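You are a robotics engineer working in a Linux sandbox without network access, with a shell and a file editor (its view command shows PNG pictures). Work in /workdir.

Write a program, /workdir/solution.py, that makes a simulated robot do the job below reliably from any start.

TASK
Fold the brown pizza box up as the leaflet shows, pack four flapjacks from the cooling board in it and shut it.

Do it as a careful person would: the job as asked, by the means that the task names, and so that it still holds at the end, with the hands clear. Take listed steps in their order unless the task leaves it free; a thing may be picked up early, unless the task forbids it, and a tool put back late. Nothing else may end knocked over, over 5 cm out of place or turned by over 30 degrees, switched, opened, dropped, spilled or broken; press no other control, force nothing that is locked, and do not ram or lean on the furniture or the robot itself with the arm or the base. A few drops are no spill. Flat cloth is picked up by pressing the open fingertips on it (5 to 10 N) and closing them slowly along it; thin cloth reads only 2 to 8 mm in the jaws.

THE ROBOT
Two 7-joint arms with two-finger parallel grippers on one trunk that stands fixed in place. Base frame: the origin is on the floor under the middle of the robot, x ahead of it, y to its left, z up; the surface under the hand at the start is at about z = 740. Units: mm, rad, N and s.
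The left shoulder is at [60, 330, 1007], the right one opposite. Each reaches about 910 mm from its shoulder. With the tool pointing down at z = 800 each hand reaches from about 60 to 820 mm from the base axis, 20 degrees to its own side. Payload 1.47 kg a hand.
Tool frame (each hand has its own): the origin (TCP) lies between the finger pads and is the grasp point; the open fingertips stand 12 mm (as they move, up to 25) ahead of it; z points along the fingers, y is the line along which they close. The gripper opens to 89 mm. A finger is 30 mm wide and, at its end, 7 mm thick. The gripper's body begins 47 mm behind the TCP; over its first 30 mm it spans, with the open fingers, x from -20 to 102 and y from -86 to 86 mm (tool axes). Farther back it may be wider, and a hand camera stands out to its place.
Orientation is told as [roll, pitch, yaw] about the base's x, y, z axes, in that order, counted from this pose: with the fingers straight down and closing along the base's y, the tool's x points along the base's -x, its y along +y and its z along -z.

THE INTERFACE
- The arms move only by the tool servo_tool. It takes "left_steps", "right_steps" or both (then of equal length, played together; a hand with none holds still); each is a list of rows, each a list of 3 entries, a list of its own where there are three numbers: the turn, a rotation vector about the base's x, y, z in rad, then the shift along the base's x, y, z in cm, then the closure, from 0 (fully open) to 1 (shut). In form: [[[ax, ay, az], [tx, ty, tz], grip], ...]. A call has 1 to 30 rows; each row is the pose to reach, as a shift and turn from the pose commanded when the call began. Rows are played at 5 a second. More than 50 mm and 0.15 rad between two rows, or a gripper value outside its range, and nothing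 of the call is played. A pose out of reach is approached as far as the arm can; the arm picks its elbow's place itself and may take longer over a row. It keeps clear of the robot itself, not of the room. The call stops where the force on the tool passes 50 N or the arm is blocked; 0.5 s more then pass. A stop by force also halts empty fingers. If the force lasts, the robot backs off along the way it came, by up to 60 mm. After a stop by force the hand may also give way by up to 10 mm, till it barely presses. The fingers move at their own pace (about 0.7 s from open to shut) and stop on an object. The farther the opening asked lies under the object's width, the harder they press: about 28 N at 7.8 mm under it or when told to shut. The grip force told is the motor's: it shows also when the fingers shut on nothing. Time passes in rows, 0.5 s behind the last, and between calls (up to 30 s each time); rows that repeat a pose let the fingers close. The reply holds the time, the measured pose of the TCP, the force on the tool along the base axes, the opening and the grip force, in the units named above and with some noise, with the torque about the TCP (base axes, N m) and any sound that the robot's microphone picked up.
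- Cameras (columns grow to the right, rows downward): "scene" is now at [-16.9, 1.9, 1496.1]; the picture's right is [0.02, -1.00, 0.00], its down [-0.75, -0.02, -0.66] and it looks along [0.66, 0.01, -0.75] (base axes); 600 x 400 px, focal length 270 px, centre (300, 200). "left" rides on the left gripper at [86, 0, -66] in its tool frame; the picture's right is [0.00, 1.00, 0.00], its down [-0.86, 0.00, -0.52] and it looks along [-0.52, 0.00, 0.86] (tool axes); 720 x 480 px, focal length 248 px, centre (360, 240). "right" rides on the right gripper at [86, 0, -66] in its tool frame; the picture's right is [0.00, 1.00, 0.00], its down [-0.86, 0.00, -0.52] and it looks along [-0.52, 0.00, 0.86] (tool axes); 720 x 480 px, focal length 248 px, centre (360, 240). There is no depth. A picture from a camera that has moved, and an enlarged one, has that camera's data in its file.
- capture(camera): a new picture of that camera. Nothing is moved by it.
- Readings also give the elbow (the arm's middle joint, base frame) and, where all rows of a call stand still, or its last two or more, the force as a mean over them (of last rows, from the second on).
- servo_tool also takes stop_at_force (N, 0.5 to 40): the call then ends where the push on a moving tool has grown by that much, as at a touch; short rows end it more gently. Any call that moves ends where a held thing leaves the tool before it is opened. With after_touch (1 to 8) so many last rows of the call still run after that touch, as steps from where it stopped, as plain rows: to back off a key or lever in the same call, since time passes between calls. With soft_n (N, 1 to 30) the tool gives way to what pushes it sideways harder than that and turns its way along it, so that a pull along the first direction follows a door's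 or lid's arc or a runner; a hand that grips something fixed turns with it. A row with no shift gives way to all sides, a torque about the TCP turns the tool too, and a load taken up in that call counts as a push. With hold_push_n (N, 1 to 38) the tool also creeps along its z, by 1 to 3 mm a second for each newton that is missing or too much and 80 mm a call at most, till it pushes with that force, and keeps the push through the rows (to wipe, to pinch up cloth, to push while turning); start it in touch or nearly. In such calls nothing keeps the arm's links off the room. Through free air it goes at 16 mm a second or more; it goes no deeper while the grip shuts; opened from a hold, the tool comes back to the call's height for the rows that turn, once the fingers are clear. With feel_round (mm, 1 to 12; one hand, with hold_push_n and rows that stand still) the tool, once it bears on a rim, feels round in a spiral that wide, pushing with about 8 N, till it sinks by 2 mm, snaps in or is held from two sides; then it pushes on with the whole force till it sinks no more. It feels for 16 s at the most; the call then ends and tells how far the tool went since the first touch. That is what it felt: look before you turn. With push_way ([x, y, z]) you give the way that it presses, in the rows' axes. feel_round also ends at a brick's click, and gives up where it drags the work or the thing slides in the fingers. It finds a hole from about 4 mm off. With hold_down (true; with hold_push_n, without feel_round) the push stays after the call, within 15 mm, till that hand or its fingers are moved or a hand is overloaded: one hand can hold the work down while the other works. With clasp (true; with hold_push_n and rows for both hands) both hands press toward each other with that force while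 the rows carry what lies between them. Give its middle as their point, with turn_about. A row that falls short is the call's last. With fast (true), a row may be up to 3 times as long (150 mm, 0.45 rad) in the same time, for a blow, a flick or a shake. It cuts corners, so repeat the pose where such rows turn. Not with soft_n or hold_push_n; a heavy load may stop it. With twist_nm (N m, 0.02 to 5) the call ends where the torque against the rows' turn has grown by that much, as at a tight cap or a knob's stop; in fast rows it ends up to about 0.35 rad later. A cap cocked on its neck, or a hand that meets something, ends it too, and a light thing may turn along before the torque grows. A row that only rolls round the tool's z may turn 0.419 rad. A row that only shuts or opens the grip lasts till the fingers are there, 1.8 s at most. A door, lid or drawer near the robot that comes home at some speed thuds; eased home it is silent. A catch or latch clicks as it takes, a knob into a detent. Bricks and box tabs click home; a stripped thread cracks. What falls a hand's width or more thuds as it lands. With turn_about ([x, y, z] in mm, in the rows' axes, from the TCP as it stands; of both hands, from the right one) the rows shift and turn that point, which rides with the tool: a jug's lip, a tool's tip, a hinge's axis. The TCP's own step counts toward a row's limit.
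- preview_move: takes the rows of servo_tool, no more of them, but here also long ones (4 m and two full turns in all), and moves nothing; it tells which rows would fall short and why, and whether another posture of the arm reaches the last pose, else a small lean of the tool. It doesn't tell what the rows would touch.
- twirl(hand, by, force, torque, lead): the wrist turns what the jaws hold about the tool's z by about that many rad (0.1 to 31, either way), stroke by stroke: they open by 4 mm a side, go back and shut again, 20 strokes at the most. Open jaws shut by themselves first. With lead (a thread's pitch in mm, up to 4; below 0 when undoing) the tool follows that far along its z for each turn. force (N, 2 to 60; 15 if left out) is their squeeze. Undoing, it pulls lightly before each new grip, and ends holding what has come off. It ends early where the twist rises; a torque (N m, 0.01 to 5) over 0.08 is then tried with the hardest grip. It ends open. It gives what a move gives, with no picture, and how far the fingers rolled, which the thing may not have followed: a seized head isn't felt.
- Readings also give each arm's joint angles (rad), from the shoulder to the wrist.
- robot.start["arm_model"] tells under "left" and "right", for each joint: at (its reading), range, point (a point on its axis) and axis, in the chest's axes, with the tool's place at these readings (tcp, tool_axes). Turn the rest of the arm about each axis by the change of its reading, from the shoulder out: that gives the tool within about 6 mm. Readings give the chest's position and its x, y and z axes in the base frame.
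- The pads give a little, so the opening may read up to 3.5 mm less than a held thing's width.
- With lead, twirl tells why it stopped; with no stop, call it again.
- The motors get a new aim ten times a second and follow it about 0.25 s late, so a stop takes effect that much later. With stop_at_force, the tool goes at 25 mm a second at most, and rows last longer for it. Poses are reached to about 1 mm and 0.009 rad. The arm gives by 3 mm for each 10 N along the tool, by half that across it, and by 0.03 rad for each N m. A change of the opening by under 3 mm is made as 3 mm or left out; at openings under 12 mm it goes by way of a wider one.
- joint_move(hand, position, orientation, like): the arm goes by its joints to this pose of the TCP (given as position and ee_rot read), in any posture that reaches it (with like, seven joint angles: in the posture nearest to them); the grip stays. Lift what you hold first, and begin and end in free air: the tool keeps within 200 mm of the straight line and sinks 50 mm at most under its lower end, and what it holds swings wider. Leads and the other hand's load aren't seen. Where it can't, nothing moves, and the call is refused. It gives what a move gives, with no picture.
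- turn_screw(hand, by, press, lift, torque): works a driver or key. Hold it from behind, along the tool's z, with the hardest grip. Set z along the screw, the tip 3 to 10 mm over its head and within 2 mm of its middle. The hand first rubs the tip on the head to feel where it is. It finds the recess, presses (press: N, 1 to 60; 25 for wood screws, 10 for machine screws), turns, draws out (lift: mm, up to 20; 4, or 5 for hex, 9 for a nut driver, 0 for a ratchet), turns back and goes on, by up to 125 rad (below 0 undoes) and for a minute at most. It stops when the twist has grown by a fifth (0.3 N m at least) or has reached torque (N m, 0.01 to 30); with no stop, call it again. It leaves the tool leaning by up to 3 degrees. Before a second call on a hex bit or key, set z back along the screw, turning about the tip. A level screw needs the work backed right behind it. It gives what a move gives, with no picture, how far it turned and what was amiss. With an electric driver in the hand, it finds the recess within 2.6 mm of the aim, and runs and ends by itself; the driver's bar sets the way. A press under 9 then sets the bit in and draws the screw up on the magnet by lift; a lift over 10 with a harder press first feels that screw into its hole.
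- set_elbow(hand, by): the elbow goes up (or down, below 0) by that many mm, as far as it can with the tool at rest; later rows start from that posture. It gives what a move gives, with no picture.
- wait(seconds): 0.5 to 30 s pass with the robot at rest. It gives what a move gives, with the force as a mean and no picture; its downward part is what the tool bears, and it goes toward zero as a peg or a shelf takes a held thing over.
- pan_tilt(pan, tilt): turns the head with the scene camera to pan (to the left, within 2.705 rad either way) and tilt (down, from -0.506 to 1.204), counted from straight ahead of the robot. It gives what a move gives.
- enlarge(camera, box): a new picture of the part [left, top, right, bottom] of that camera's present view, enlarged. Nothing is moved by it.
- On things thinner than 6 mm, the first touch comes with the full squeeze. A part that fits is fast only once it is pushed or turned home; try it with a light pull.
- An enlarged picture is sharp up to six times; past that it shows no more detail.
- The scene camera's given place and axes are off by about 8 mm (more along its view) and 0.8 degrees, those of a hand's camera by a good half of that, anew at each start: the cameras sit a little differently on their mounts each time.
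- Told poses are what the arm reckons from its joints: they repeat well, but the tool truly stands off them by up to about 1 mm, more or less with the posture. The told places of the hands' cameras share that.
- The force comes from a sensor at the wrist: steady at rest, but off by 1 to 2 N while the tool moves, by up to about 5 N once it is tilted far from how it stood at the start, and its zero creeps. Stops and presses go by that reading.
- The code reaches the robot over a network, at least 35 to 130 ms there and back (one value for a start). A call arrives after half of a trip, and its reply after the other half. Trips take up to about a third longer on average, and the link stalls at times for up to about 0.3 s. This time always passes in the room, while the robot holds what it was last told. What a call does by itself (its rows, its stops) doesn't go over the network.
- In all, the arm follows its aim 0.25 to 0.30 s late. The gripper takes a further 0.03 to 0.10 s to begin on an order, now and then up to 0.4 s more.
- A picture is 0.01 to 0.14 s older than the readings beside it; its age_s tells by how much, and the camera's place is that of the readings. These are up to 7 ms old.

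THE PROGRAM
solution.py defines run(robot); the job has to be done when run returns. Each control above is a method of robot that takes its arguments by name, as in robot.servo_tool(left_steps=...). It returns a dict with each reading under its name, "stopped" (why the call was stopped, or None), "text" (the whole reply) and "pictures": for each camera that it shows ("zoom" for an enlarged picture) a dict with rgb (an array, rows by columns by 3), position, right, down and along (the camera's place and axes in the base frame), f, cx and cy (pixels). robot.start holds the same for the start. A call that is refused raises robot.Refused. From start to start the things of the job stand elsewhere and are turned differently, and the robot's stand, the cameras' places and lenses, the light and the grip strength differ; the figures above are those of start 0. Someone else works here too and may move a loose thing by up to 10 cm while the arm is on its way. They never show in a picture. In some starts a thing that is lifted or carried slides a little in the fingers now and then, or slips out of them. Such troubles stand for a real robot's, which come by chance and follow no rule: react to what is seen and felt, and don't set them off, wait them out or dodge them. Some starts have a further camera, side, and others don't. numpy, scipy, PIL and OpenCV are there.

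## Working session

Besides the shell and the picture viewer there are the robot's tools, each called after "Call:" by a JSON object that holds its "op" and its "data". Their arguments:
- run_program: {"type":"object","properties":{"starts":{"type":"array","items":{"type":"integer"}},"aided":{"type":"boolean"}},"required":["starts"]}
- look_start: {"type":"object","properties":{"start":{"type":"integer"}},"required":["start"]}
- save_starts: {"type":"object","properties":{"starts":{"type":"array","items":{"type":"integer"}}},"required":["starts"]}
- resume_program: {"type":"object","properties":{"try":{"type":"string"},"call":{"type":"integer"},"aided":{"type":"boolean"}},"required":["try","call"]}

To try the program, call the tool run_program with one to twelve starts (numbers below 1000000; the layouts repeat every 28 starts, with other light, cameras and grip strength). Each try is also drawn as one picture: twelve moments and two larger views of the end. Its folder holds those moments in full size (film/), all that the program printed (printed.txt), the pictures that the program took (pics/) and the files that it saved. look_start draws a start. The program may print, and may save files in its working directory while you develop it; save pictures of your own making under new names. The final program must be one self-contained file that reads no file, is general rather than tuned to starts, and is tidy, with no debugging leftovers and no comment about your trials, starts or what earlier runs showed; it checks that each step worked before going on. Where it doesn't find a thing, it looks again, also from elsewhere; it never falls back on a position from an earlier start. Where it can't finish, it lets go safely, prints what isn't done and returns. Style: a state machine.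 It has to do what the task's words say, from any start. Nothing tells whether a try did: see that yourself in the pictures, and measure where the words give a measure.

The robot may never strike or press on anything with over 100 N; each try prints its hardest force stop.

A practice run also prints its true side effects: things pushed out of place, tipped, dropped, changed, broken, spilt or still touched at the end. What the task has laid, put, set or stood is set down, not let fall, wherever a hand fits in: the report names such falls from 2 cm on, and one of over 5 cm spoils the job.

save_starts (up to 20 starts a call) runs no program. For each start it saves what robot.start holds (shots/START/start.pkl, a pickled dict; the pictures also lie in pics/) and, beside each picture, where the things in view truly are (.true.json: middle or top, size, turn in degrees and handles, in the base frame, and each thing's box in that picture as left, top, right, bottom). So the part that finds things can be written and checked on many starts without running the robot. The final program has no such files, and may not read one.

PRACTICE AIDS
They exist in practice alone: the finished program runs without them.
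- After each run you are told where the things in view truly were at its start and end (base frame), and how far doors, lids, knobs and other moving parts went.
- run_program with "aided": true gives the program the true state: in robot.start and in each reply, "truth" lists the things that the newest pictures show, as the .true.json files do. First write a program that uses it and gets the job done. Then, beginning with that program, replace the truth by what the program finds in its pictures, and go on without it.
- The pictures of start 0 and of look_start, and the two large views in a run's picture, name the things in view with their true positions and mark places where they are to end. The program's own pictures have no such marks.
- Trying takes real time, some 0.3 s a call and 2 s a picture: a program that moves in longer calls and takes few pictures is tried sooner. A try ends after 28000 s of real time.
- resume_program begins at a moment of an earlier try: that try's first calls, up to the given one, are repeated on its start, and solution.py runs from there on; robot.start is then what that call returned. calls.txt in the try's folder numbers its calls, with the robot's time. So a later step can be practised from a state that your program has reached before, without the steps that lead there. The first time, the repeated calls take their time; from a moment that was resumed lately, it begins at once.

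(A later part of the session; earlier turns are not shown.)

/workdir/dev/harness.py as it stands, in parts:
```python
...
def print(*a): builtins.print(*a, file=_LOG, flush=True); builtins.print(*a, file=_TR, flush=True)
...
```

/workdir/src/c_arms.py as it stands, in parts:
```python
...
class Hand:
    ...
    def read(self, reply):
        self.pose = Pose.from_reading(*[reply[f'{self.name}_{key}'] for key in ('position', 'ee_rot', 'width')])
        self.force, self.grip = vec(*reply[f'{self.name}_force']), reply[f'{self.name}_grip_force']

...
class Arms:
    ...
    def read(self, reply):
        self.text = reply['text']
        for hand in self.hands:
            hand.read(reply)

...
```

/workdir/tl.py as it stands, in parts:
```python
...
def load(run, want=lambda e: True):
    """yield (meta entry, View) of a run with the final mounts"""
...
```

```bash
cd /workdir && for s in 2 19 8 0; do echo "### $s"; grep "roll_front\|latch" runs/066_start$s/trace.txt | head -22| cut -c1-170; done; grep -A8 "== recover 135" runs/066_start2/trace.txt | cut -c1-190
```

```text
### 2
  130 t=229 staged/fold_front/roll_front L* [   0.  -158.4   24.4] w0.0 g23 F [ 0.2 -0.6  0. ] R  [-0.2 30.4  9.5] w52.8 g7 F [ 2.4 -0.9 30.3]
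  131 t=232 staged/fold_front/roll_front L* [ -0.4 -83.6  79.4] w0.0 g22 F [-0.4 -2.2  0.5] R  [-0.2 30.3  9.5] w52.8 g8 F [ 2.2 -0.6 29.9]
  132 t=235 staged/fold_front/roll_front L* [ -0.5 -72.2  56.2] w45.5 g1 F [ 0.3 -3.9  3.6] R  [-0.2 30.4  9.5] w52.8 g8 F [ 2.1 -0.6 30.1]
  133 t=240 staged/fold_front/roll_front L* [  0.3 -66.7  19.5] w22.3 g12 F [1.2 0.8 6.2] R  [-0.3 30.5  9.5] w52.8 g8 F [ 2.1 -0.9 29.5]
  134 t=242 staged/fold_front/roll_front L* [  0.1 -70.1  19.6] w13.6 g23 F [-0.3  1.5  5.6] R  [-0.3 30.5  9.5] w52.8 g8 F [ 2.  -0.6 29.9]
  161 t=291 staged/fold_front/roll_front L* [   0.7 -134.9   55. ] w46.1 g0 F [ 0.7 -0.8 -0.3] R  [ 2.2 29.8  9.6] w52.8 g8 F [ 3.5 -1.8 30.1]
  162 t=293 staged/fold_front/roll_front L* [ -0.1 -71.5  55.9] w46.1 g1 F [-0.2 -2.6  0.5] R  [ 2.2 29.8  9.6] w52.8 g7 F [ 3.5 -1.8 29.9]
  163 t=299 staged/fold_front/roll_front L* [  0.1 -69.5  16.3] w18.3 g2 F [-0.4 -1.3  1.3] R  [ 2.2 29.9  9.6] w52.8 g7 F [ 3.2 -1.8 29.9]
  164 t=301 staged/fold_front/roll_front L* [  0.1 -72.1  16.6] w9.3 g26 F [-1.5  0.5  0.1] R  [ 2.2 30.   9.5] w52.8 g7 F [ 3.7 -1.2 30.2]
  165 t=302 fold_front/latch/lift_off L  [  0.  -72.1  16.6] w9.3 g26 F [-0.  -0.1  0.1] R* [ 6.1 34.6 63.9] w55.7 g0 F [0.3 0.5 0.1]
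  166 t=305 staged/fold_front/latch L  [ -0.  -72.2  16.6] w9.3 g26 F [ 0.7 -0.   0. ] R* [ 65.6 -72.7  62.3] w0.0 g23 F [-0.9 -0.7  0.7]
  167 t=307 fold_front/latch/press L  [ -0.2 -72.3  16.6] w9.3 g26 F [-0.7 -0.7  0. ] R* [ 65.8 -73.3  54.2] w0.0 g22 F [1.6 0.9 9.9]
  168 t=309 fold_front/latch/press L  [ -0.2 -72.3  16.5] w9.3 g26 F [-1.9 -1.4 -0.4] R* [ 65.5 -73.4  53.4] w0.0 g23 F [ 5.7  2.9 22.3]
  169 t=311 fold_front/latch/press L  [ -0.4 -72.5  16.5] w9.3 g26 F [-2.3 -1.5 -0.4] R* [ 65.5 -73.8  53.1] w0.0 g22 F [ 8.6  5.  31.9]
  170 t=313 staged/fold_front/latch L* [  0.2 -72.9  15.3] w14.5 g0 F [-0.2 -0.2 -0.2] R  [ 64.8 -75.4  51.9] w0.0 g23 F [ 6.4  1.7 30.1]
   ! 170 staged/fold_front/latch heard: click, click
  171 t=314 staged/fold_front/latch L* [  0.6 -73.1  16.2] w30.4 g0 F [-0.  -0.3 -0.2] R  [ 64.3 -75.9  51.7] w0.0 g23 F [ 5.7  1.4 31.5]
  172 t=316 fold_front/latch/lift_off L  [  0.1 -73.   15.8] w30.4 g0 F [-0.1 -0.2  0.2] R* [ 65.1 -74.2  86.1] w0.0 g23 F [-1.  -1.2  0.5]
  173 t=318 staged/fold_front/latch L  [ -0.4 -72.8  15.7] w30.4 g0 F [ 0.5 -0.2 -0.4] R* [ 69.6  60.1 119.7] w88.7 g0 F [-0.6 -0.6  0.6]
  174 t=319 fold_front/latch/lift_off L* [ -0.8 -72.3  85.7] w36.5 g0 F [ 0.2 -0.1 -0.2] R  [ 69.6  59.7 120.2] w88.7 g0 F [-0.3 -1.   0.3]
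### 19
  159 t=252 staged/fold_front/roll_front L* [  -0.4 -159.7   24.2] w0.0 g19 F [-0.2  0.4  0. ] R  [-1.1 29.1  9.4] w52.0 g8 F [ 2.7  1.4 30.7]
  160 t=256 staged/fold_front/roll_front L* [ -0.2 -83.2  79.7] w0.0 g19 F [ 0.4 -0.7  0.7] R  [-1.2 29.1  9.4] w52.0 g8 F [ 2.8  1.2 30.4]
  161 t=259 staged/fold_front/roll_front L* [ -0.4 -72.   56.2] w45.2 g1 F [ 0.9 -2.9  3.2] R  [-1.2 29.1  9.4] w52.0 g8 F [ 2.7  1.2 30.2]
  162 t=264 staged/fold_front/roll_front L* [ -0.1 -67.6  19.5] w22.4 g15 F [ 1.2 -0.3  5.8] R  [-1.1 29.1  9.4] w52.0 g9 F [ 2.3  1.4 30. ]
  163 t=266 staged/fold_front/roll_front L* [ -0.6 -70.6  20.1] w14.8 g26 F [0.8 0.2 5.6] R  [-1.1 29.1  9.4] w52.0 g9 F [ 2.4  1.2 30. ]
  190 t=319 staged/fold_front/roll_front L* [   1.7 -136.1   54.6] w45.2 g0 F [ 0.3  0.7 -0.3] R  [ 1.5 30.1  9.6] w51.6 g7 F [ 2.9 -0.7 29.1]
  191 t=322 staged/fold_front/roll_front L* [  1.2 -71.6  54.7] w45.6 g1 F [-0.2 -1.1  0.5] R  [ 1.6 30.1  9.6] w52.0 g7 F [ 3.  -0.3 29.3]
  192 t=328 staged/fold_front/roll_front L* [  0.9 -70.6  15.7] w16.8 g4 F [ 0.4 -1.6  1.4] R  [ 1.5 30.3  9.6] w52.0 g7 F [ 2.7 -0.3 29.2]
  193 t=330 staged/fold_front/roll_front L* [  1.1 -72.4  16.2] w9.2 g28 F [-0.9 -0.5  0.1] R  [ 1.5 30.3  9.6] w52.0 g7 F [ 2.9 -0.5 29.4]
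  194 t=332 fold_front/latch/lift_off L  [  1.  -72.1  16.3] w9.2 g28 F [0.4 0.3 0.2] R* [ 5.6 34.2 65.1] w56.0 g0 F [1.  0.2 1. ]
  195 t=335 staged/fold_front/latch L  [  1.1 -72.4  16.3] w9.2 g28 F [0.7 0.1 0.5] R* [ 66.2 -73.9  62.7] w0.0 g22 F [ 0.6 -0.1  0.4]
  196 t=337 fold_front/latch/press L  [  0.8 -72.6  16.2] w9.2 g28 F [-0.8 -1.  -0.2] R* [ 66.1 -73.5  54.1] w0.0 g22 F [ 3.6  1.4 10.1]
  197 t=339 fold_front/latch/press L  [  0.7 -72.6  16.1] w9.2 g28 F [-1.9 -1.3 -0.1] R* [ 66.1 -73.7  53.9] w0.0 g22 F [ 8.   3.6 21.4]
  198 t=341 fold_front/latch/press L  [  0.2 -72.7  16.3] w9.2 g29 F [-2.4 -1.4 -0.1] R* [ 66.  -73.9  53.5] w0.0 g22 F [10.8  4.3 31.2]
  199 t=342 staged/fold_front/latch L* [  1.3 -72.   16.4] w14.4 g0 F [ 0.3 -0.1  0. ] R  [ 65.4 -75.4  52. ] w0.0 g22 F [ 7.2  2.8 29.8]
   ! 199 staged/fold_front/latch heard: click, click
  200 t=344 staged/fold_front/latch L* [  1.  -71.9  16.7] w30.4 g0 F [0.4 0.3 0. ] R  [ 64.9 -76.8  51.9] w0.0 g22 F [ 7.6  2.  31.3]
  201 t=345 fold_front/latch/lift_off L  [  0.7 -71.9  16.4] w30.4 g0 F [0.1 0.3 0.1] R* [ 65.7 -75.9  87.1] w0.0 g22 F [ 0.5 -0.2 -0.2]
  202 t=348 staged/fold_front/latch L  [  0.9 -72.4  16.5] w30.4 g0 F [ 0.2  0.3 -0.2] R* [ 69.6  59.7 118.9] w88.4 g0 F [ 0.7 -0.3  0.2]
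  203 t=349 fold_front/latch/lift_off L* [  1.1 -72.1  87.5] w36.4 g0 F [ 0.1  0.4 -0.2] R  [ 69.7  59.6 118.9] w88.4 g0 F [ 0.5 -0.4  0.2]
### 8
  149 t=257 staged/fold_front/roll_front L* [  -0.1 -157.8   23.7] w0.0 g23 F [ 1.4  1.1 -1.3] R  [ 0.9 30.2  9.9] w52.4 g8 F [ 1.4 -1.4 28.9]
  150 t=260 staged/fold_front/roll_front L* [  0.5 -83.6  79.2] w0.0 g22 F [ 1.8 -0.  -0.9] R  [ 0.9 30.2  9.9] w52.4 g8 F [ 1.7 -1.2 29.3]
  151 t=263 staged/fold_front/roll_front L* [ -1.  -71.6  55.9] w45.2 g0 F [ 2.  -2.4  1.9] R  [ 0.9 30.3  9.9] w52.4 g8 F [ 1.5 -0.8 29. ]
  152 t=268 staged/fold_front/roll_front L* [ -0.1 -66.8  17.7] w21.7 g15 F [-0.5  3.7  3.9] R  [ 0.9 30.3  9.9] w52.4 g9 F [ 1.5 -1.1 29. ]
  153 t=270 staged/fold_front/roll_front L* [ -0.1 -71.9  18.1] w9.1 g26 F [-0.   1.5  5.1] R  [ 0.9 30.3  9.9] w52.4 g8 F [ 1.4 -0.9 29. ]
  154 t=272 fold_front/latch/lift_off L  [ -0.2 -72.1  18. ] w9.1 g26 F [0.1 1.  4.5] R* [ 5.3 34.2 66.2] w56.2 g0 F [ 0.1 -0.1  0.3]
  155 t=275 staged/fold_front/latch L  [ -0.5 -72.2  17.9] w9.1 g26 F [1.2 0.3 6.3] R* [ 66.2 -72.9  63.2] w0.0 g22 F [ 0.3 -0.2  0.2]
  156 t=277 fold_front/latch/press L  [ -0.6 -72.3  17.8] w9.1 g27 F [0.4 1.3 4.4] R* [ 66.1 -72.5  54. ] w0.0 g23 F [ 3.4  1.7 10.5]
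  157 t=279 fold_front/latch/press L  [ -0.8 -72.6  17.5] w9.1 g27 F [-0.4  0.5  4.7] R* [ 65.7 -73.5  53.3] w0.0 g22 F [ 6.4  4.3 21.7]
  158 t=281 fold_front/latch/press L  [ -1.3 -72.9  17.1] w9.5 g26 F [-1.5  0.4  3.7] R* [ 65.4 -73.9  53. ] w0.0 g23 F [ 7.8  5.3 31.7]
  159 t=283 staged/fold_front/latch L* [ -1.5 -73.4  17.3] w14.4 g0 F [ 0.4  1.  -0.2] R  [ 64.9 -76.3  51.9] w0.0 g22 F [ 6.5  2.3 30.2]
   ! 159 staged/fold_front/latch heard: click, click
  160 t=285 staged/fold_front/latch L* [ -1.7 -73.3  17.6] w30.4 g0 F [ 0.6  0.9 -0.3] R  [ 64.6 -76.2  51.9] w0.0 g23 F [ 6.   2.3 30. ]
  161 t=286 fold_front/latch/lift_off L  [ -2.  -73.1  17.2] w30.4 g0 F [ 0.5  1.  -0.1] R* [ 65.4 -74.8  86.8] w0.0 g23 F [ 0.  -0.4  0. ]
  162 t=288 staged/fold_front/latch L  [ -2.  -73.1  17.2] w30.4 g0 F [ 0.5  1.1 -0.2] R* [ 70.2  60.6 119.3] w88.5 g0 F [ 0.1 -0.3 -0.1]
  163 t=290 fold_front/latch/lift_off L* [ -2.6 -73.2  87.1] w36.5 g0 F [ 0.3  0.8 -0.3] R  [ 70.   60.2 119.7] w88.5 g0 F [0.2 0.1 0.1]
### 0
  284 t=378 staged/fold_front/roll_front L* [  -0.4 -159.4   23.4] w0.0 g23 F [-0.3  0.3  0.2] R  [-1.3 30.  10. ] w52.8 g8 F [ 2.2 -0.3 29.2]
  285 t=381 staged/fold_front/roll_front L* [ -0.5 -84.1  79.6] w0.0 g23 F [-0.4 -0.6  0.5] R  [-1.3 30.  10. ] w52.8 g7 F [ 2.6 -0.1 29.2]
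  286 t=384 staged/fold_front/roll_front L* [ -0.1 -72.1  56. ] w45.2 g0 F [-0.  -2.6  3.3] R  [-1.4 30.  10. ] w52.8 g8 F [ 2.6  0.1 29.2]
  287 t=389 staged/fold_front/roll_front L* [  0.3 -61.9  27.5] w35.2 g0 F [-0.6  1.2  2.7] R  [-1.4 30.1 10. ] w52.8 g8 F [ 2.5 -0.  29. ]
   ! 287 staged/fold_front/roll_front stopped in row 18 (left hand): the held thing left the tool; the commanded pose is now the measured one
  288 t=391 staged/fold_front/roll_front L* [  0.  -71.   15.2] w18.4 g3 F [-0.6  0.3  2.8] R  [-1.5 30.  10. ] w52.8 g9 F [ 2.7  0.3 29.2]
  289 t=393 staged/fold_front/roll_front L* [ -0.2 -73.4  14.1] w9.2 g26 F [-1.5  1.1  1.7] R  [-1.5 30.  10. ] w52.8 g8 F [ 2.7  0.3 29.3]
  290 t=395 fold_front/latch/lift_off L  [ -0.2 -74.1  14.3] w9.2 g27 F [0.3 1.2 1.5] R* [ 3.2 33.5 65.7] w55.5 g0 F [-0.5  0.2 -0.4]
  291 t=400 staged/fold_front/latch L  [ -0.1 -74.3  14. ] w9.2 g26 F [0.9 0.2 2.3] R* [ 65.5 -72.9  62.9] w0.0 g23 F [-0.2  0.3 -0.6]
  292 t=402 fold_front/latch/press L  [ -0.2 -74.2  13.9] w9.2 g26 F [-0.6 -0.3  2.7] R* [ 65.1 -72.9  54.7] w0.0 g22 F [1.4 2.4 9.5]
  293 t=403 fold_front/latch/press L  [ -0.5 -74.6  13.8] w9.2 g26 F [-2.3 -1.1  2. ] R* [ 65.  -73.5  53.9] w0.0 g23 F [ 4.7  4.8 21.8]
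  294 t=405 fold_front/latch/press L  [ -0.8 -74.9  14. ] w9.2 g26 F [-2.9 -0.9  0.5] R* [ 64.7 -74.   53.6] w0.0 g23 F [ 7.7  5.8 31.3]
  295 t=407 staged/fold_front/latch L* [  0.4 -74.1  14.2] w14.4 g1 F [ 0.2  0.4 -0.2] R  [ 64.1 -75.7  52.4] w0.0 g22 F [ 7.2  4.  30. ]
   ! 295 staged/fold_front/latch heard: click, click
  296 t=408 staged/fold_front/latch L* [  0.2 -73.8  14.5] w30.4 g0 F [0.2 0.8 0.1] R  [ 63.8 -76.6  52.2] w0.0 g22 F [ 5.5  3.1 30.9]
  297 t=410 fold_front/latch/lift_off L  [ -0.4 -73.7  14. ] w30.4 g0 F [0.2 0.9 0.1] R* [ 65.  -75.3  86.3] w0.0 g23 F [-0.2  0.4 -0.5]
  298 t=411 staged/fold_front/latch L  [ -0.5 -73.7  14. ] w30.4 g0 F [0.2 0.6 0.3] R* [ 70.4  60.2 118.5] w88.8 g0 F [ 0.  -0.2 -0.5]
  299 t=413 fold_front/latch/lift_off L* [ -0.8 -73.9  82.3] w36.4 g0 F [0.3 0.7 0.1] R  [ 70.2  60.1 119.8] w88.8 g0 F [-0.3  0.3 -0.6]
== recover 135 t=243
  136 t=245 recover/clear_hands/let_go L  [  0.1 -70.3  19.5] w12.8 g22 F [0.1 0.9 5.8] R* [ 3.3 31.1  6.7] w81.5 g4 F [ 0.8 -6.3 13.6]
  137 t=246 recover/clear_hands/let_go L  [  0.  -70.8  19.8] w10.4 g15 F [-0.5 -0.3  0.2] R* [ 5.  58.7 34.5] w78.9 g0 F [0.2 0.3 0. ]
   ! 137 recover/clear_hands/let_go stopped in row 3 (right hand): the held thing left the tool; the commanded pose is now the measured one
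  138 t=248 recover/clear_hands/let_go L  [  0.  -71.   19.7] w9.3 g24 F [-0.1 -0.1 -0.4] R* [ 0.4 56.7 54.3] w78.9 g0 F [0.4 0.3 0.1]
  139 t=250 recover/clear_hands/let_go L* [  0.  -71.   20.5] w35.1 g0 F [-0.  -0.3 -0.2] R  [ 0.4 56.7 54.2] w78.9 g0 F [0.3 0.3 0. ]
  140 t=251 recover/clear_hands/let_go L* [ -0.3 -71.4  65.9] w35.1 g0 F [-0.  -0.4  0.1] R  [ 0.4 56.7 54.3] w78.9 g0 F [0.4 0.3 0.1]
  141 t=254 recover/clear_hands/park L  [ -0.2 -71.1  65.5] w35.1 g0 F [0.2 0.1 0. ] R* [164.1 392.8 298.9] w88.7 g0 F [-0.1 -0.5 -0.1]
  142 t=258 recover/clear_hands/park L* [ 140.7 -546.8  297.7] w88.7 g0 F [-0.4 -0.2  0.1] R  [163.9 392.5 297.9] w88.7 g0 F [-0.  -0.5 -0.2]
```

```bash
cd /workdir && for s in 8 0; do echo "### $s"; grep -A70 "== pack [0-9]" runs/066_start$s/trace.txt | grep -v "recover/\|drag\|^ *File" | cut -c1-120; done; grep "pick" runs/066_start8/trace.txt | tail -8 | cut -c1-120;  grep "pick" runs/066_start0/trace.txt | tail -8 | cut -c1-120
```

```text
### 8
== pack 276 t=504
  277 t=506 staged/pack/park L  [ -0.2 -73.2  89.4] w35.7 g0 F [-0.   1.3 -0.3] R* [128.8 417.6 298.2] w88.9 g0 F [ 0.  
  278 t=510 packed/packed/hover L* [  0.2  -9.9 130.2] w88.9 g0 F [ 0.1  1.4 -0.4] R  [128.4 417.5 298.1] w88.9 g0 F [ 0
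#279 t=510 packed:locate (502 -53 179.3) err (1.1 0.4 -0.7) tilt 0 wtop 90/86 iwall 90/93 fwall 96/89 fbear 89/92 nbear 
  packed [] true []
  280 t=514 pack/loose/park L* [ 138.5 -519.8  297.7] w88.9 g0 F [ 0.3  1.2 -0.5] R  [126.1 418.6 298. ] w88.9 g0 F [ 0.
  283 t=518 staged/pack/pick L* [-204.  -205.    95.1] w58.1 g0 F [-0.3  1.2 -0.4] R  [126.2 418.8 297.9] w88.9 g0 F [ 0
  285 t=522 staged/pack/pick L* [-204.4 -208.3   16.5] w58.1 g0 F [ 0.1  1.3 -0.2] R  [126.2 418.8 297.9] w88.9 g0 F [ 0
  286 t=523 staged/pack/pick L* [-203.8 -208.    10.5] w58.1 g0 F [0.4 1.  0.5] R  [126.2 418.9 297.9] w88.9 g0 F [ 0.4 
  287 t=524 staged/pack/pick L* [-203.9 -208.1   11.3] w46.0 g0 F [-0.   1.3 -0.3] R  [126.2 418.9 297.9] w88.9 g0 F [0.
  288 t=526 staged/pack/pick L* [-203.9 -208.1   11. ] w40.7 g4 F [-0.1  1.3  0.1] R  [126.2 418.9 297.9] w88.9 g0 F [ 0
  289 t=527 staged/pack/pick L* [-203.4 -208.8   38.8] w40.7 g4 F [-0.   1.2 -0.9] R  [126.2 418.8 297.9] w88.9 g0 F [ 0
  290 t=531 staged/pack/put L* [-29.9 -28.7  67.2] w40.7 g4 F [-0.2  0.8 -0.7] R  [126.2 418.9 297.9] w88.9 g0 F [ 0.  -
#291 t=531 put:locate (502 -53 179.3) err (1.1 0.4 -0.7) tilt 0 wtop 90/86 iwall 90/93 fwall 96/89 fbear 89/92 nbear 90/
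While packing the four flapjacks: the box is not where it was.
  292 t=532 staged L  [-29.7 -28.7  66.9] w40.7 g4 F [-0.   1.1 -0.5] R  [126.2 418.8 297.9] w88.9 g0 F [-0.2 -0.2  0. ]
== recover 292 t=532
  302 t=552 staged/recover L  [ 159.5 -508.7  297.1] w88.9 g0 F [-0.1  0.9 -0.4] R* [ -0.9  66.8 229.1] w88.9 g0 F [-0.1
  304 t=556 staged/recover L  [ 159.5 -508.4  297.1] w88.9 g0 F [-0.1  1.  -0.4] R* [102.9 429.7 297.6] w88.9 g0 F [ 0.1
  305 t=559 staged/recover L* [  2.2  12.3 230.1] w88.9 g0 F [-0.4  0.9 -0.6] R  [102.8 429.7 297.6] w88.9 g0 F [-0.1  0
  307 t=562 staged/recover L* [ 160.1 -509.   297.7] w88.9 g0 F [ 0.1  0.8 -0.5] R  [102.6 429.5 297.3] w88.9 g0 F [0.2 
#307 t=562 recover:measure (501 -50 179.2) err (0.5 3.4 -0.8) tilt 0 wtop 90/86 nwing 100/97 iwall 90/93 nbear 90/93 fwa
#307 t=562 recover:measure (502 -51 179.6) err (0.5 1.6 -0.4) tilt 0 wtop 90/86 nwing 100/97 iwall 90/93 nbear 90/93 fwa
  308 t=565 staged L  [ 135.8 -520.8  297.9] w88.9 g0 F [ 0.2  1.1 -0.3] R  [128.2 418.5 297.3] w88.9 g0 F [-0.   0.1  0
== align:: 308 t=565
#312 t=572 pinch_front:locate (502 -51 179.3) err (1.0 2.2 -0.7) tilt 0 wtop 90/86 iwall 90/93 fwall 96/89 nwing 100/97
  319 t=586 staged L  [  1.4 -66.1  30.1] w9.5 g28 F [-0.1  1.1  0.2] R  [  1.3 207.8 199.7] w88.9 g0 F [ 0.1 -0.1  0.1]
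== pack: 319 t=586
  320 t=588 staged/pack/park L  [  1.5 -66.1  30. ] w9.5 g28 F [0.2 1.1 0.6] R* [136.7 166.8 297.4] w88.9 g0 F [ 0.4  0.
  321 t=592 packed/packed/hover L* [  0.1 -10.4 129.9] w88.9 g0 F [ 0.6  1.1 -1.1] R  [136.8 167.1 297.5] w88.9 g0 F [ 0
#322 t=592 packed:locate (510 -307 180.4) err (0.9 0.3 -0.6) tilt 0 wtop 90/85 iwall 90/94 fwall 96/89 nbear 90/93 fbear
  packed [array([-35., -23.])] true [(array([-30., -27.,  12.]), 90, 0)]
  323 t=597 pack/loose/park L* [ 135.2 -778.1  297.2] w88.9 g0 F [ 0.1  1.3 -0.3] R  [141.1 162.  297.4] w88.9 g0 F [-0.
  326 t=601 staged/pack/pick L* [-128.3 -491.2   95.2] w58.1 g0 F [ 0.   1.  -0.5] R  [141.2 162.4 297.5] w88.9 g0 F [-0
  328 t=603 staged/pack/pick L* [-131.4 -489.4   24.9] w60.0 g4 F [-1.9  4.  11.1] R  [141.3 162.3 297.5] w88.9 g0 F [0.
  329 t=604 staged/pack/pick L* [-131.6 -488.7   23.8] w58.9 g0 F [1.1 0.4 1.4] R  [141.2 162.2 297.5] w88.9 g0 F [0.2 0
  330 t=605 staged/pack/pick L* [-132.5 -488.4   25.8] w46.0 g0 F [0.6 0.9 2.6] R  [141.2 162.2 297.5] w88.9 g0 F [ 0.2 
  331 t=607 staged/pack/pick L* [-132.9 -488.1   26.7] w39.1 g0 F [0.5 1.  4.2] R  [141.2 162.2 297.5] w88.9 g0 F [ 0.1 
While packing the four flapjacks: the fingers close on nothing.
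  332 t=608 staged L  [-132.9 -488.1   26.7] w39.1 g0 F [0.6 0.9 4.3] R  [141.2 162.2 297.5] w88.9 g0 F [ 0.1 -0.1  0. ]
== recover: 332 t=608
Traceback (most recent call last):
SystemExit

#333 t=608 end (510 -307 180.4) err (0.9 0.3 -0.6) tilt 0 nwing 100/97 lid 13/5 nbear 90/93 fwing 99/96 fbear 89/92 wtop
{'flap': 67.0, 'far wing': 96.4, 'lid': 5.4, 'near wing': 96.6, 'far back ear': 92.3, 'back wall': 31.3, 'far side': 89.
### 0
== pack 412 t=632
  413 t=634 staged/pack/park L  [ -0.2 -72.6  91.2] w35.6 g0 F [0.2 0.7 0.2] R* [157.9 418.4 297. ] w88.8 g0 F [-0.4 -0.
  414 t=638 packed/packed/hover L* [ -0.  -10.4 129.7] w88.8 g0 F [0.  0.8 0.1] R  [157.7 418.4 297.1] w88.8 g0 F [ 0.2 
#415 t=638 packed:locate (522 -50 180.8) err (0.4 0.5 -0.2) tilt 0 wtop 90/86 iwall 90/94 fwall 92/89
  packed [] true []
  416 t=642 pack/loose/park L* [ 145.4 -521.8  297.3] w88.8 g0 F [0.1 0.8 0.1] R  [158.7 417.5 297.1] w88.8 g0 F [ 0.1 -
  419 t=647 staged/pack/pick L* [-196.6 -332.2   95. ] w58.0 g0 F [0.1 0.9 0.3] R  [158.7 417.7 297.1] w88.8 g0 F [-0.4 
  421 t=649 staged/pack/pick L* [-198.3 -333.1   16.9] w58.0 g0 F [0.1 0.9 0.4] R  [158.8 417.7 297.1] w88.8 g0 F [-0.5 
  422 t=651 staged/pack/pick L* [-198.3 -333.    10.4] w58.0 g0 F [0.5 1.1 0.8] R  [158.8 417.7 297.1] w88.8 g0 F [-0.4 
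  423 t=652 staged/pack/pick L* [-198.1 -333.2   11.1] w46.0 g0 F [0.1 0.7 0. ] R  [158.7 417.7 297. ] w88.8 g0 F [-0.4 
  424 t=654 staged/pack/pick L* [-198.1 -333.2   10.9] w40.8 g4 F [0.2 0.7 0.5] R  [158.7 417.7 297.1] w88.8 g0 F [-0.4 
  425 t=655 staged/pack/pick L* [-197.5 -332.9   38. ] w40.8 g4 F [ 0.   0.9 -0.3] R  [158.7 417.7 297.1] w88.8 g0 F [-0
  426 t=659 staged/pack/put L* [-29.9 -28.6  66.2] w40.8 g4 F [ 0.   0.5 -0.3] R  [158.7 417.7 297. ] w88.8 g0 F [-0.3 -
#427 t=659 put:locate (522 -50 180.8) err (-0.0 -0.3 -0.2) tilt 0 wtop 90/86 iwall 90/94 fwall 92/89 bwall 33/40 lid 29/
  428 t=660 staged/pack/put L* [-29.9 -28.3  17.9] w40.8 g4 F [ 0.3  1.1 -0.1] R  [158.7 416.8 297. ] w88.8 g0 F [-0.3 -
  429 t=664 staged/pack/put L* [-30.1 -28.1   3.9] w40.8 g4 F [0.  0.7 0.3] R  [158.7 416.8 297.1] w88.8 g0 F [-0.2 -0.6
  430 t=666 staged/pack/put L* [-30.1 -28.1   4.8] w48.4 g0 F [-0.1  0.7  0.1] R  [158.7 416.8 297.1] w88.8 g0 F [-0.2 -
  431 t=667 staged/pack/put L* [-29.5 -28.5  64.4] w48.4 g0 F [ 0.2  0.8 -0.1] R  [158.7 416.8 297. ] w88.8 g0 F [-0.3 -
  432 t=668 packed/packed/hover L* [  0.3  -9.7 129.6] w88.4 g0 F [ 0.1  0.9 -0.1] R  [158.8 416.8 297.1] w88.8 g0 F [-0
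#433 t=668 packed:locate (522 -49 180.8) err (0.2 0.6 -0.2) tilt 0 wtop 90/86 iwall 90/94 fwall 92/89 lid 11/8 nwing 102
  packed [] true [(array([-30., -26.,  12.]), -90, 0)]
While packing the four flapjacks: the flapjack is not in the tray.
  434 t=670 staged L  [  0.4  -9.  129.3] w88.4 g0 F [0.2 0.9 0.1] R  [158.9 417.8 297.1] w88.8 g0 F [-0.4 -0.7 -0.4]
== recover 434 t=670
  441 t=681 staged/recover L  [ 144.2 -515.8  297.5] w88.4 g0 F [0.1 0.8 0.4] R* [ -0.2  66.7 229. ] w88.8 g0 F [0.2 0.1
  443 t=684 staged/recover L  [ 144.  -515.9  297.5] w88.4 g0 F [0.1 0.6 0.1] R* [155.8 423.4 297.1] w88.8 g0 F [-0.4 -1
  444 t=687 staged/recover L* [ -0.7  14.4 230.5] w88.4 g0 F [0.5 1.2 0.5] R  [156.  423.9 297.3] w88.8 g0 F [-0.5 -0.4 
  446 t=691 staged/recover L* [ 144.5 -516.1  298. ] w88.4 g0 F [0.4 1.  0.3] R  [155.8 423.6 297.3] w88.8 g0 F [-0.3 -0
#446 t=691 recover:measure (522 -48 180.6) err (0.0 2.5 -0.4) tilt 0 wtop 90/86 nwing 102/95 iwall 90/94
#446 t=691 recover:measure (522 -48 180.9) err (0.0 2.1 -0.1) tilt 0 wtop 90/86 nwing 102/95 iwall 90/94
  447 t=694 staged L  [ 143.9 -519.9  298. ] w88.4 g0 F [0.3 0.9 0.4] R  [158.8 419.6 297.3] w88.8 g0 F [-0.2 -1.   0.1]
== align:: 447 t=694
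#451 t=700 pinch_front:locate (523 -48 180.9) err (0.8 2.3 -0.1) tilt 0 wtop 90/86 iwall 90/94 fwall 92/89 nwing 102/95
  458 t=715 staged L  [ -0.3 -66.3  31.9] w9.6 g28 F [-0.3  0.2  3.3] R  [  1.7 206.3 199.5] w88.8 g0 F [-0.2 -0.6 -0.4]
== pack: 458 t=715
  459 t=717 staged/pack/park L  [ -0.3 -66.4  31.7] w9.6 g28 F [-0.3  0.5  3.6] R* [157.3 174.6 297.7] w88.8 g0 F [-0.7 
  460 t=721 packed/packed/hover L* [  0.4 -10.4 130.9] w88.8 g0 F [0.1 0.7 0.3] R  [157.7 174.7 297.9] w88.8 g0 F [-0.2 
#461 t=721 packed:locate (531 -299 180.4) err (-0.1 0.1 0.4) tilt 0 wtop 90/84 iwall 90/95 fwall 92/89 bwall 46/31
  packed [array([-34., -27.])] true [(array([-29., -28.,  12.]), -89, 0)]
  462 t=726 pack/loose/park L* [ 156.3 -770.4  298.3] w88.8 g0 F [-0.2  0.9  0.7] R  [162.2 169.9 297.6] w88.8 g0 F [-0.
  465 t=729 staged/pack/pick L* [-111.8 -559.5   95. ] w58.0 g0 F [0.  0.7 0.3] R  [162.2 169.9 297.7] w88.8 g0 F [-0.3 
  467 t=731 staged/pack/pick L* [-114.6 -560.5   22. ] w59.2 g1 F [2.1 1.  9.6] R  [162.5 169.9 297.7] w88.8 g0 F [-0.3 
  468 t=732 staged/pack/pick L* [-113.1 -560.2   19.4] w58.4 g0 F [1.1 0.9 2.1] R  [162.5 169.8 297.7] w88.8 g0 F [-0.2 
  469 t=734 staged/pack/pick L* [-111.6 -560.7   20. ] w46.4 g0 F [0.2 0.7 0.3] R  [162.3 169.8 297.7] w88.8 g0 F [-0.5 
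  470 t=735 staged/pack/pick L* [-111.5 -560.5   20. ] w39.2 g0 F [0.2 0.6 1. ] R  [162.3 169.8 297.7] w88.8 g0 F [-0.4 
While packing the four flapjacks: the fingers close on nothing.
  471 t=736 staged L  [-111.6 -560.5   20. ] w39.2 g0 F [0.3 0.6 1.5] R  [162.3 169.8 297.7] w88.8 g0 F [-0.4 -0.6 -0.3]
== recover: 471 t=736
Traceback (most recent call last):
SystemExit

  287 t=524 staged/pack/pick L* [-203.9 -208.1   11.3] w46.0 g0 F [-0.   1.3 -0.3] R  [126.2 418.9 297.9] w88.9 g0 F [0.
  288 t=526 staged/pack/pick L* [-203.9 -208.1   11. ] w40.7 g4 F [-0.1  1.3  0.1] R  [126.2 418.9 297.9] w88.9 g0 F [ 0
  289 t=527 staged/pack/pick L* [-203.4 -208.8   38.8] w40.7 g4 F [-0.   1.2 -0.9] R  [126.2 418.8 297.9] w88.9 g0 F [ 0
  326 t=601 staged/pack/pick L* [-128.3 -491.2   95.2] w58.1 g0 F [ 0.   1.  -0.5] R  [141.2 162.4 297.5] w88.9 g0 F [-0
  328 t=603 staged/pack/pick L* [-131.4 -489.4   24.9] w60.0 g4 F [-1.9  4.  11.1] R  [141.3 162.3 297.5] w88.9 g0 F [0.
  329 t=604 staged/pack/pick L* [-131.6 -488.7   23.8] w58.9 g0 F [1.1 0.4 1.4] R  [141.2 162.2 297.5] w88.9 g0 F [0.2 0
  330 t=605 staged/pack/pick L* [-132.5 -488.4   25.8] w46.0 g0 F [0.6 0.9 2.6] R  [141.2 162.2 297.5] w88.9 g0 F [ 0.2 
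  331 t=607 staged/pack/pick L* [-132.9 -488.1   26.7] w39.1 g0 F [0.5 1.  4.2] R  [141.2 162.2 297.5] w88.9 g0 F [ 0.1 
  423 t=652 staged/pack/pick L* [-198.1 -333.2   11.1] w46.0 g0 F [0.1 0.7 0. ] R  [158.7 417.7 297. ] w88.8 g0 F [-0.4 
  424 t=654 staged/pack/pick L* [-198.1 -333.2   10.9] w40.8 g4 F [0.2 0.7 0.5] R  [158.7 417.7 297.1] w88.8 g0 F [-0.4 
  425 t=655 staged/pack/pick L* [-197.5 -332.9   38. ] w40.8 g4 F [ 0.   0.9 -0.3] R  [158.7 417.7 297.1] w88.8 g0 F [-0
  465 t=729 staged/pack/pick L* [-111.8 -559.5   95. ] w58.0 g0 F [0.  0.7 0.3] R  [162.2 169.9 297.7] w88.8 g0 F [-0.3 
  467 t=731 staged/pack/pick L* [-114.6 -560.5   22. ] w59.2 g1 F [2.1 1.  9.6] R  [162.5 169.9 297.7] w88.8 g0 F [-0.3 
  468 t=732 staged/pack/pick L* [-113.1 -560.2   19.4] w58.4 g0 F [1.1 0.9 2.1] R  [162.5 169.8 297.7] w88.8 g0 F [-0.2 
  469 t=734 staged/pack/pick L* [-111.6 -560.7   20. ] w46.4 g0 F [0.2 0.7 0.3] R  [162.3 169.8 297.7] w88.8 g0 F [-0.5 
  470 t=735 staged/pack/pick L* [-111.5 -560.5   20. ] w39.2 g0 F [0.2 0.6 1. ] R  [162.3 169.8 297.7] w88.8 g0 F [-0.4 
```

```bash
cd /workdir && cat ov2.py tl.py t3.py; ls runs/066_start3/pics | grep png | tr '\n' ' '
```

```text
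exec(open('tl.py').read())
ims=[]
for e,v in load(sys.argv[1],lambda e:e['n'] in map(int,sys.argv[2:])):
    im=v.rgb.copy(); t=truebox(e); print(e['n'],e['where'],{k:round(x) for k,x in t.values.items()})
    cv2.putText(im,str(e['n']),(4,22),0,0.8,(255,0,0),2); ims.append(im[:400,100:620])
ims+=[ims[0]*0]*(-len(ims)%3)
Image.fromarray(np.vstack([np.hstack(ims[k:k+3]) for k in range(0,len(ims),3)])).save('/tmp/m.png')
import json,glob,os,sys,pickle,time
for f in sorted(glob.glob('/workdir/src/[a-d]*.py')): exec(open(f).read())
from PIL import Image
np.set_printoptions(precision=1, suppress=True, linewidth=200)
def pic(path):
    p=json.load(open(path[:-4]+'.json')); p['rgb']=np.asarray(Image.open(path).convert('RGB')); return p
def short(n): return n.replace('brown pizza box', '').strip().replace('right', 'near').replace('left', 'far').replace('lid wing', 'wing').replace('lid flap', 'flap') or 'box'
def load(run, want=lambda e: True):
    """yield (meta entry, View) of a run with the final mounts"""
    m=json.load(open(f'/workdir/runs/{run}/meta.json'))
    files=sorted([f for f in glob.glob(f'/workdir/runs/{run}/pics/*.png') if not os.path.basename(f).startswith('000_')],key=lambda f:int(os.path.basename(f).split('_')[0]))
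    files=files[-len(m):]
    cams={k:Camera(1,1) for k in ('scene','left','right')}
    for k in cams: cams[k].mount=np.array(m[-1]['mounts'][k])
    if any(e['state']!='survey' and e['state']!='SURVEY' for e in m):
        sv=[(e,View(cams[e['cam']],pic(f))) for e,f in zip(m,files) if e['state'] in('survey','SURVEY')][:8]
        if sv:
            for c in cams.values(): c.settle_colours([v for e,v in sv],truebox(sv[0][0]))
    for e,f in zip(m,files):
        assert f.endswith(e['kind']+'.png'),(f,e['kind'])
        if want(e) or cams[e['cam']].card is None:
            p=pic(f); v=View(cams[e['cam']],p); v.rgb=p['rgb']; v.file=f
            if want(e): yield e,v
def truebox(e):
    t={short(x['name']):x for x in e['truth']}
    if 'box' not in t: return None
    b=Box(**{**e['box'],**dict(x=t['box']['centre'][0],y=t['box']['centre'][1],yaw=t['box']['yaw']),**{k:v['now'] for k,v in t.items() if 'now' in v}})
    L=b.changed(x=0,y=0,yaw=0).pieces(); K=[k for k in t if k in L and 'now' in t[k]]
    if len(K)>=5:
        mid=lambda k:(PANELS[k].outline.min(0)+PANELS[k].outline.max(0))/2
        def centre(k):
            o=np.c_[PANELS[k].outline,np.ones(len(PANELS[k].outline))]; A=np.linalg.lstsq(o,(L[k][:len(o)]+L[k][len(o):])/2,rcond=None)[0]; return (np.r_[mid(k),1]@A)[:2]
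        P=np.array([centre(k) for k in K]+[(0,0)]); Q=np.array([t[k]['centre'][:2] for k in K]+[t['box']['centre'][:2]]); p=(P-P.mean(0))@[1,1j]; q=(Q-Q.mean(0))@[1,1j]
        z=(q*p.conj()).sum(); z/=abs(z); o=Q.mean(0)@[1,1j]-z*(P.mean(0)@[1,1j]); b=b.changed(x=o.real,y=o.imag,yaw=np.degrees(np.angle(z)))
    b.known=[k for k in t if 'now' in t[k]]
    return b
exec(open('tl.py').read())
from multiprocessing import Pool
def one(run):
    out=[]
    for e,v in load(run,lambda e:e['cam']!='scene' and e['state'] not in('survey','SURVEY','align','ALIGN') and (len(sys.argv[1])<2 or sys.argv[1] in e['where'])):
        t=truebox(e)
        if t is None: continue
        b=Box(**{**t.values,**{k:e['box'][k] for k in('x','y','yaw')}})
        b=fit([v],b)[0]
        for k in t.known:
            c=v.project(t.pieces()[k].mean(0))
            if not(60<c[0]<660 and 30<c[1]<310) or k in('wall top','inner wall'): continue
            r=fit_folds([v],b.changed(**{k:90 if t[k]<45 else 0}),[k])
            out.append((k.replace('far ','').replace('near ',''),t[k],r[k],run,e['n'],e['where'][-3:-1]))
    return out
R=sum(Pool(2).map(one,sys.argv[2:]),[])
for k in sorted({r[0] for r in R}):
    for lo,hi in((-40,20),(20,70),(70,130)):
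        d=np.array([r[2]-r[1] for r in R if r[0]==k and lo<=r[1]<hi])
        if len(d): print(k,lo,hi,len(d),np.percentile(d,[0,10,50,90,100]))
for r in sorted(R,key=lambda r:-abs(r[2]-r[1]))[:8]: print(r)
000_left.png 000_right.png 000_scene.png 007_scene.png 008_zoom.png 010_right.png 012_right.png 015_right.png 017_right.png 021_left.png 023_left.png 026_left.png 028_left.png 034_left.png 035_right.png 042_left.png 043_right.png 045_left.png 046_right.png 049_left.png 050_right.png 055_left.png 056_right.png 061_right.png 080_right.png 085_left.png 086_right.png 090_right.png 108_right.png 118_scene.png 119_zoom.png 121_right.png 125_left.png 130_left.png 131_right.png 137_left.png 138_right.png 140_left.png 141_right.png 144_left.png 145_right.png 149_left.png 150_right.png 155_right.png 171_right.png 173_scene.png 
```

```bash
cd /workdir && cat mont.py; python3 - <<'P'
from PIL import Image
import numpy as np
fs=['066_start3/pics/108_right.png','066_start3/pics/119_zoom.png','066_start3/pics/121_right.png','066_start3/pics/125_left.png']
ims=[Image.open('runs/'+f).convert('RGB').resize((720,480)) for f in fs]
m=Image.new('RGB',(1440,960))
for k,i in enumerate(ims): m.paste(i,(720*(k%2),480*(k//2)))
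m.save('/tmp/m.png')
P
```

```text
import sys,glob
from PIL import Image, ImageDraw
# usage: mont.py out cols scale files...
out,cols,sc=sys.argv[1],int(sys.argv[2]),float(sys.argv[3]); fs=sys.argv[4:]
ims=[Image.open(f).convert('RGB') for f in fs]
w=int(max(i.width for i in ims)*sc); h=int(max(i.height for i in ims)*sc)
W=Image.new('RGB',(w*cols,h*((len(ims)+cols-1)//cols)))
for k,(im,f) in enumerate(zip(ims,fs)):
    im=im.resize((w,h),Image.LANCZOS); ImageDraw.Draw(im).text((3,3),f.split('/')[-1][:-4],fill=(255,255,0))
    W.paste(im,(w*(k%cols),h*(k//cols)))
W.save(out)
```

View /tmp/m.png

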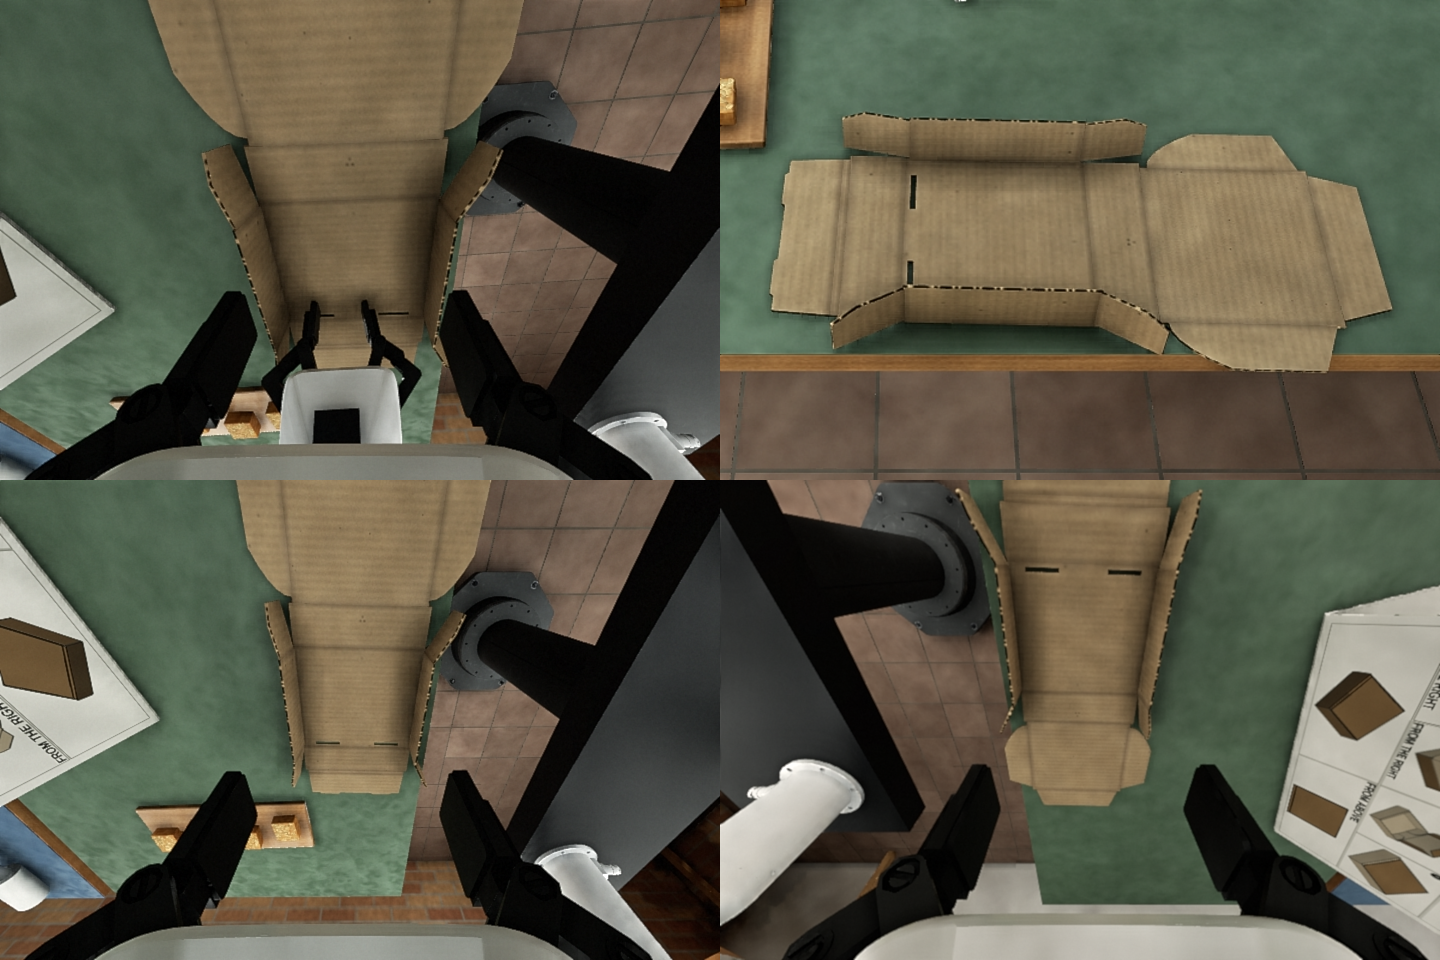

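```bash
cd /workdir && cat > ev.py <<'P'
exec(open('tl.py').read())
ims=[]
for a in sys.argv[1:]:
    run,n=a.split('/')
    for e,v in load(run,lambda e:e['n']==int(n)):
        ev=np.dstack([np.clip(v.evidence,0,1),np.clip(-v.evidence,0,1),np.clip(v.oats,0,1)])*255
        ims.append(np.vstack([cv2.resize(v.rgb,(480,320)),cv2.resize(ev.astype(np.uint8),(480,320))]))
        print(a,v.camera.card.round(2).tolist(),v.camera.table.round(2).tolist())
Image.fromarray(np.hstack(ims)).save('/tmp/m.png')
P
python3 ev.py 066_start3/87 066_start19/116 066_start0/433 066_start8/291
```

```text
066_start3/87 [0.15000000596046448, -0.30000001192092896] [-0.2199999988079071, -0.2199999988079071]
066_start19/116 [0.07999999821186066, -0.2199999988079071] [-0.25999999046325684, -0.1599999964237213]
066_start0/433 [0.07000000029802322, -0.25999999046325684] [-0.28999999165534973, -0.17000000178813934]
066_start8/291 [0.10000000149011612, -0.30000001192092896] [-0.23999999463558197, -0.23000000417232513]
```

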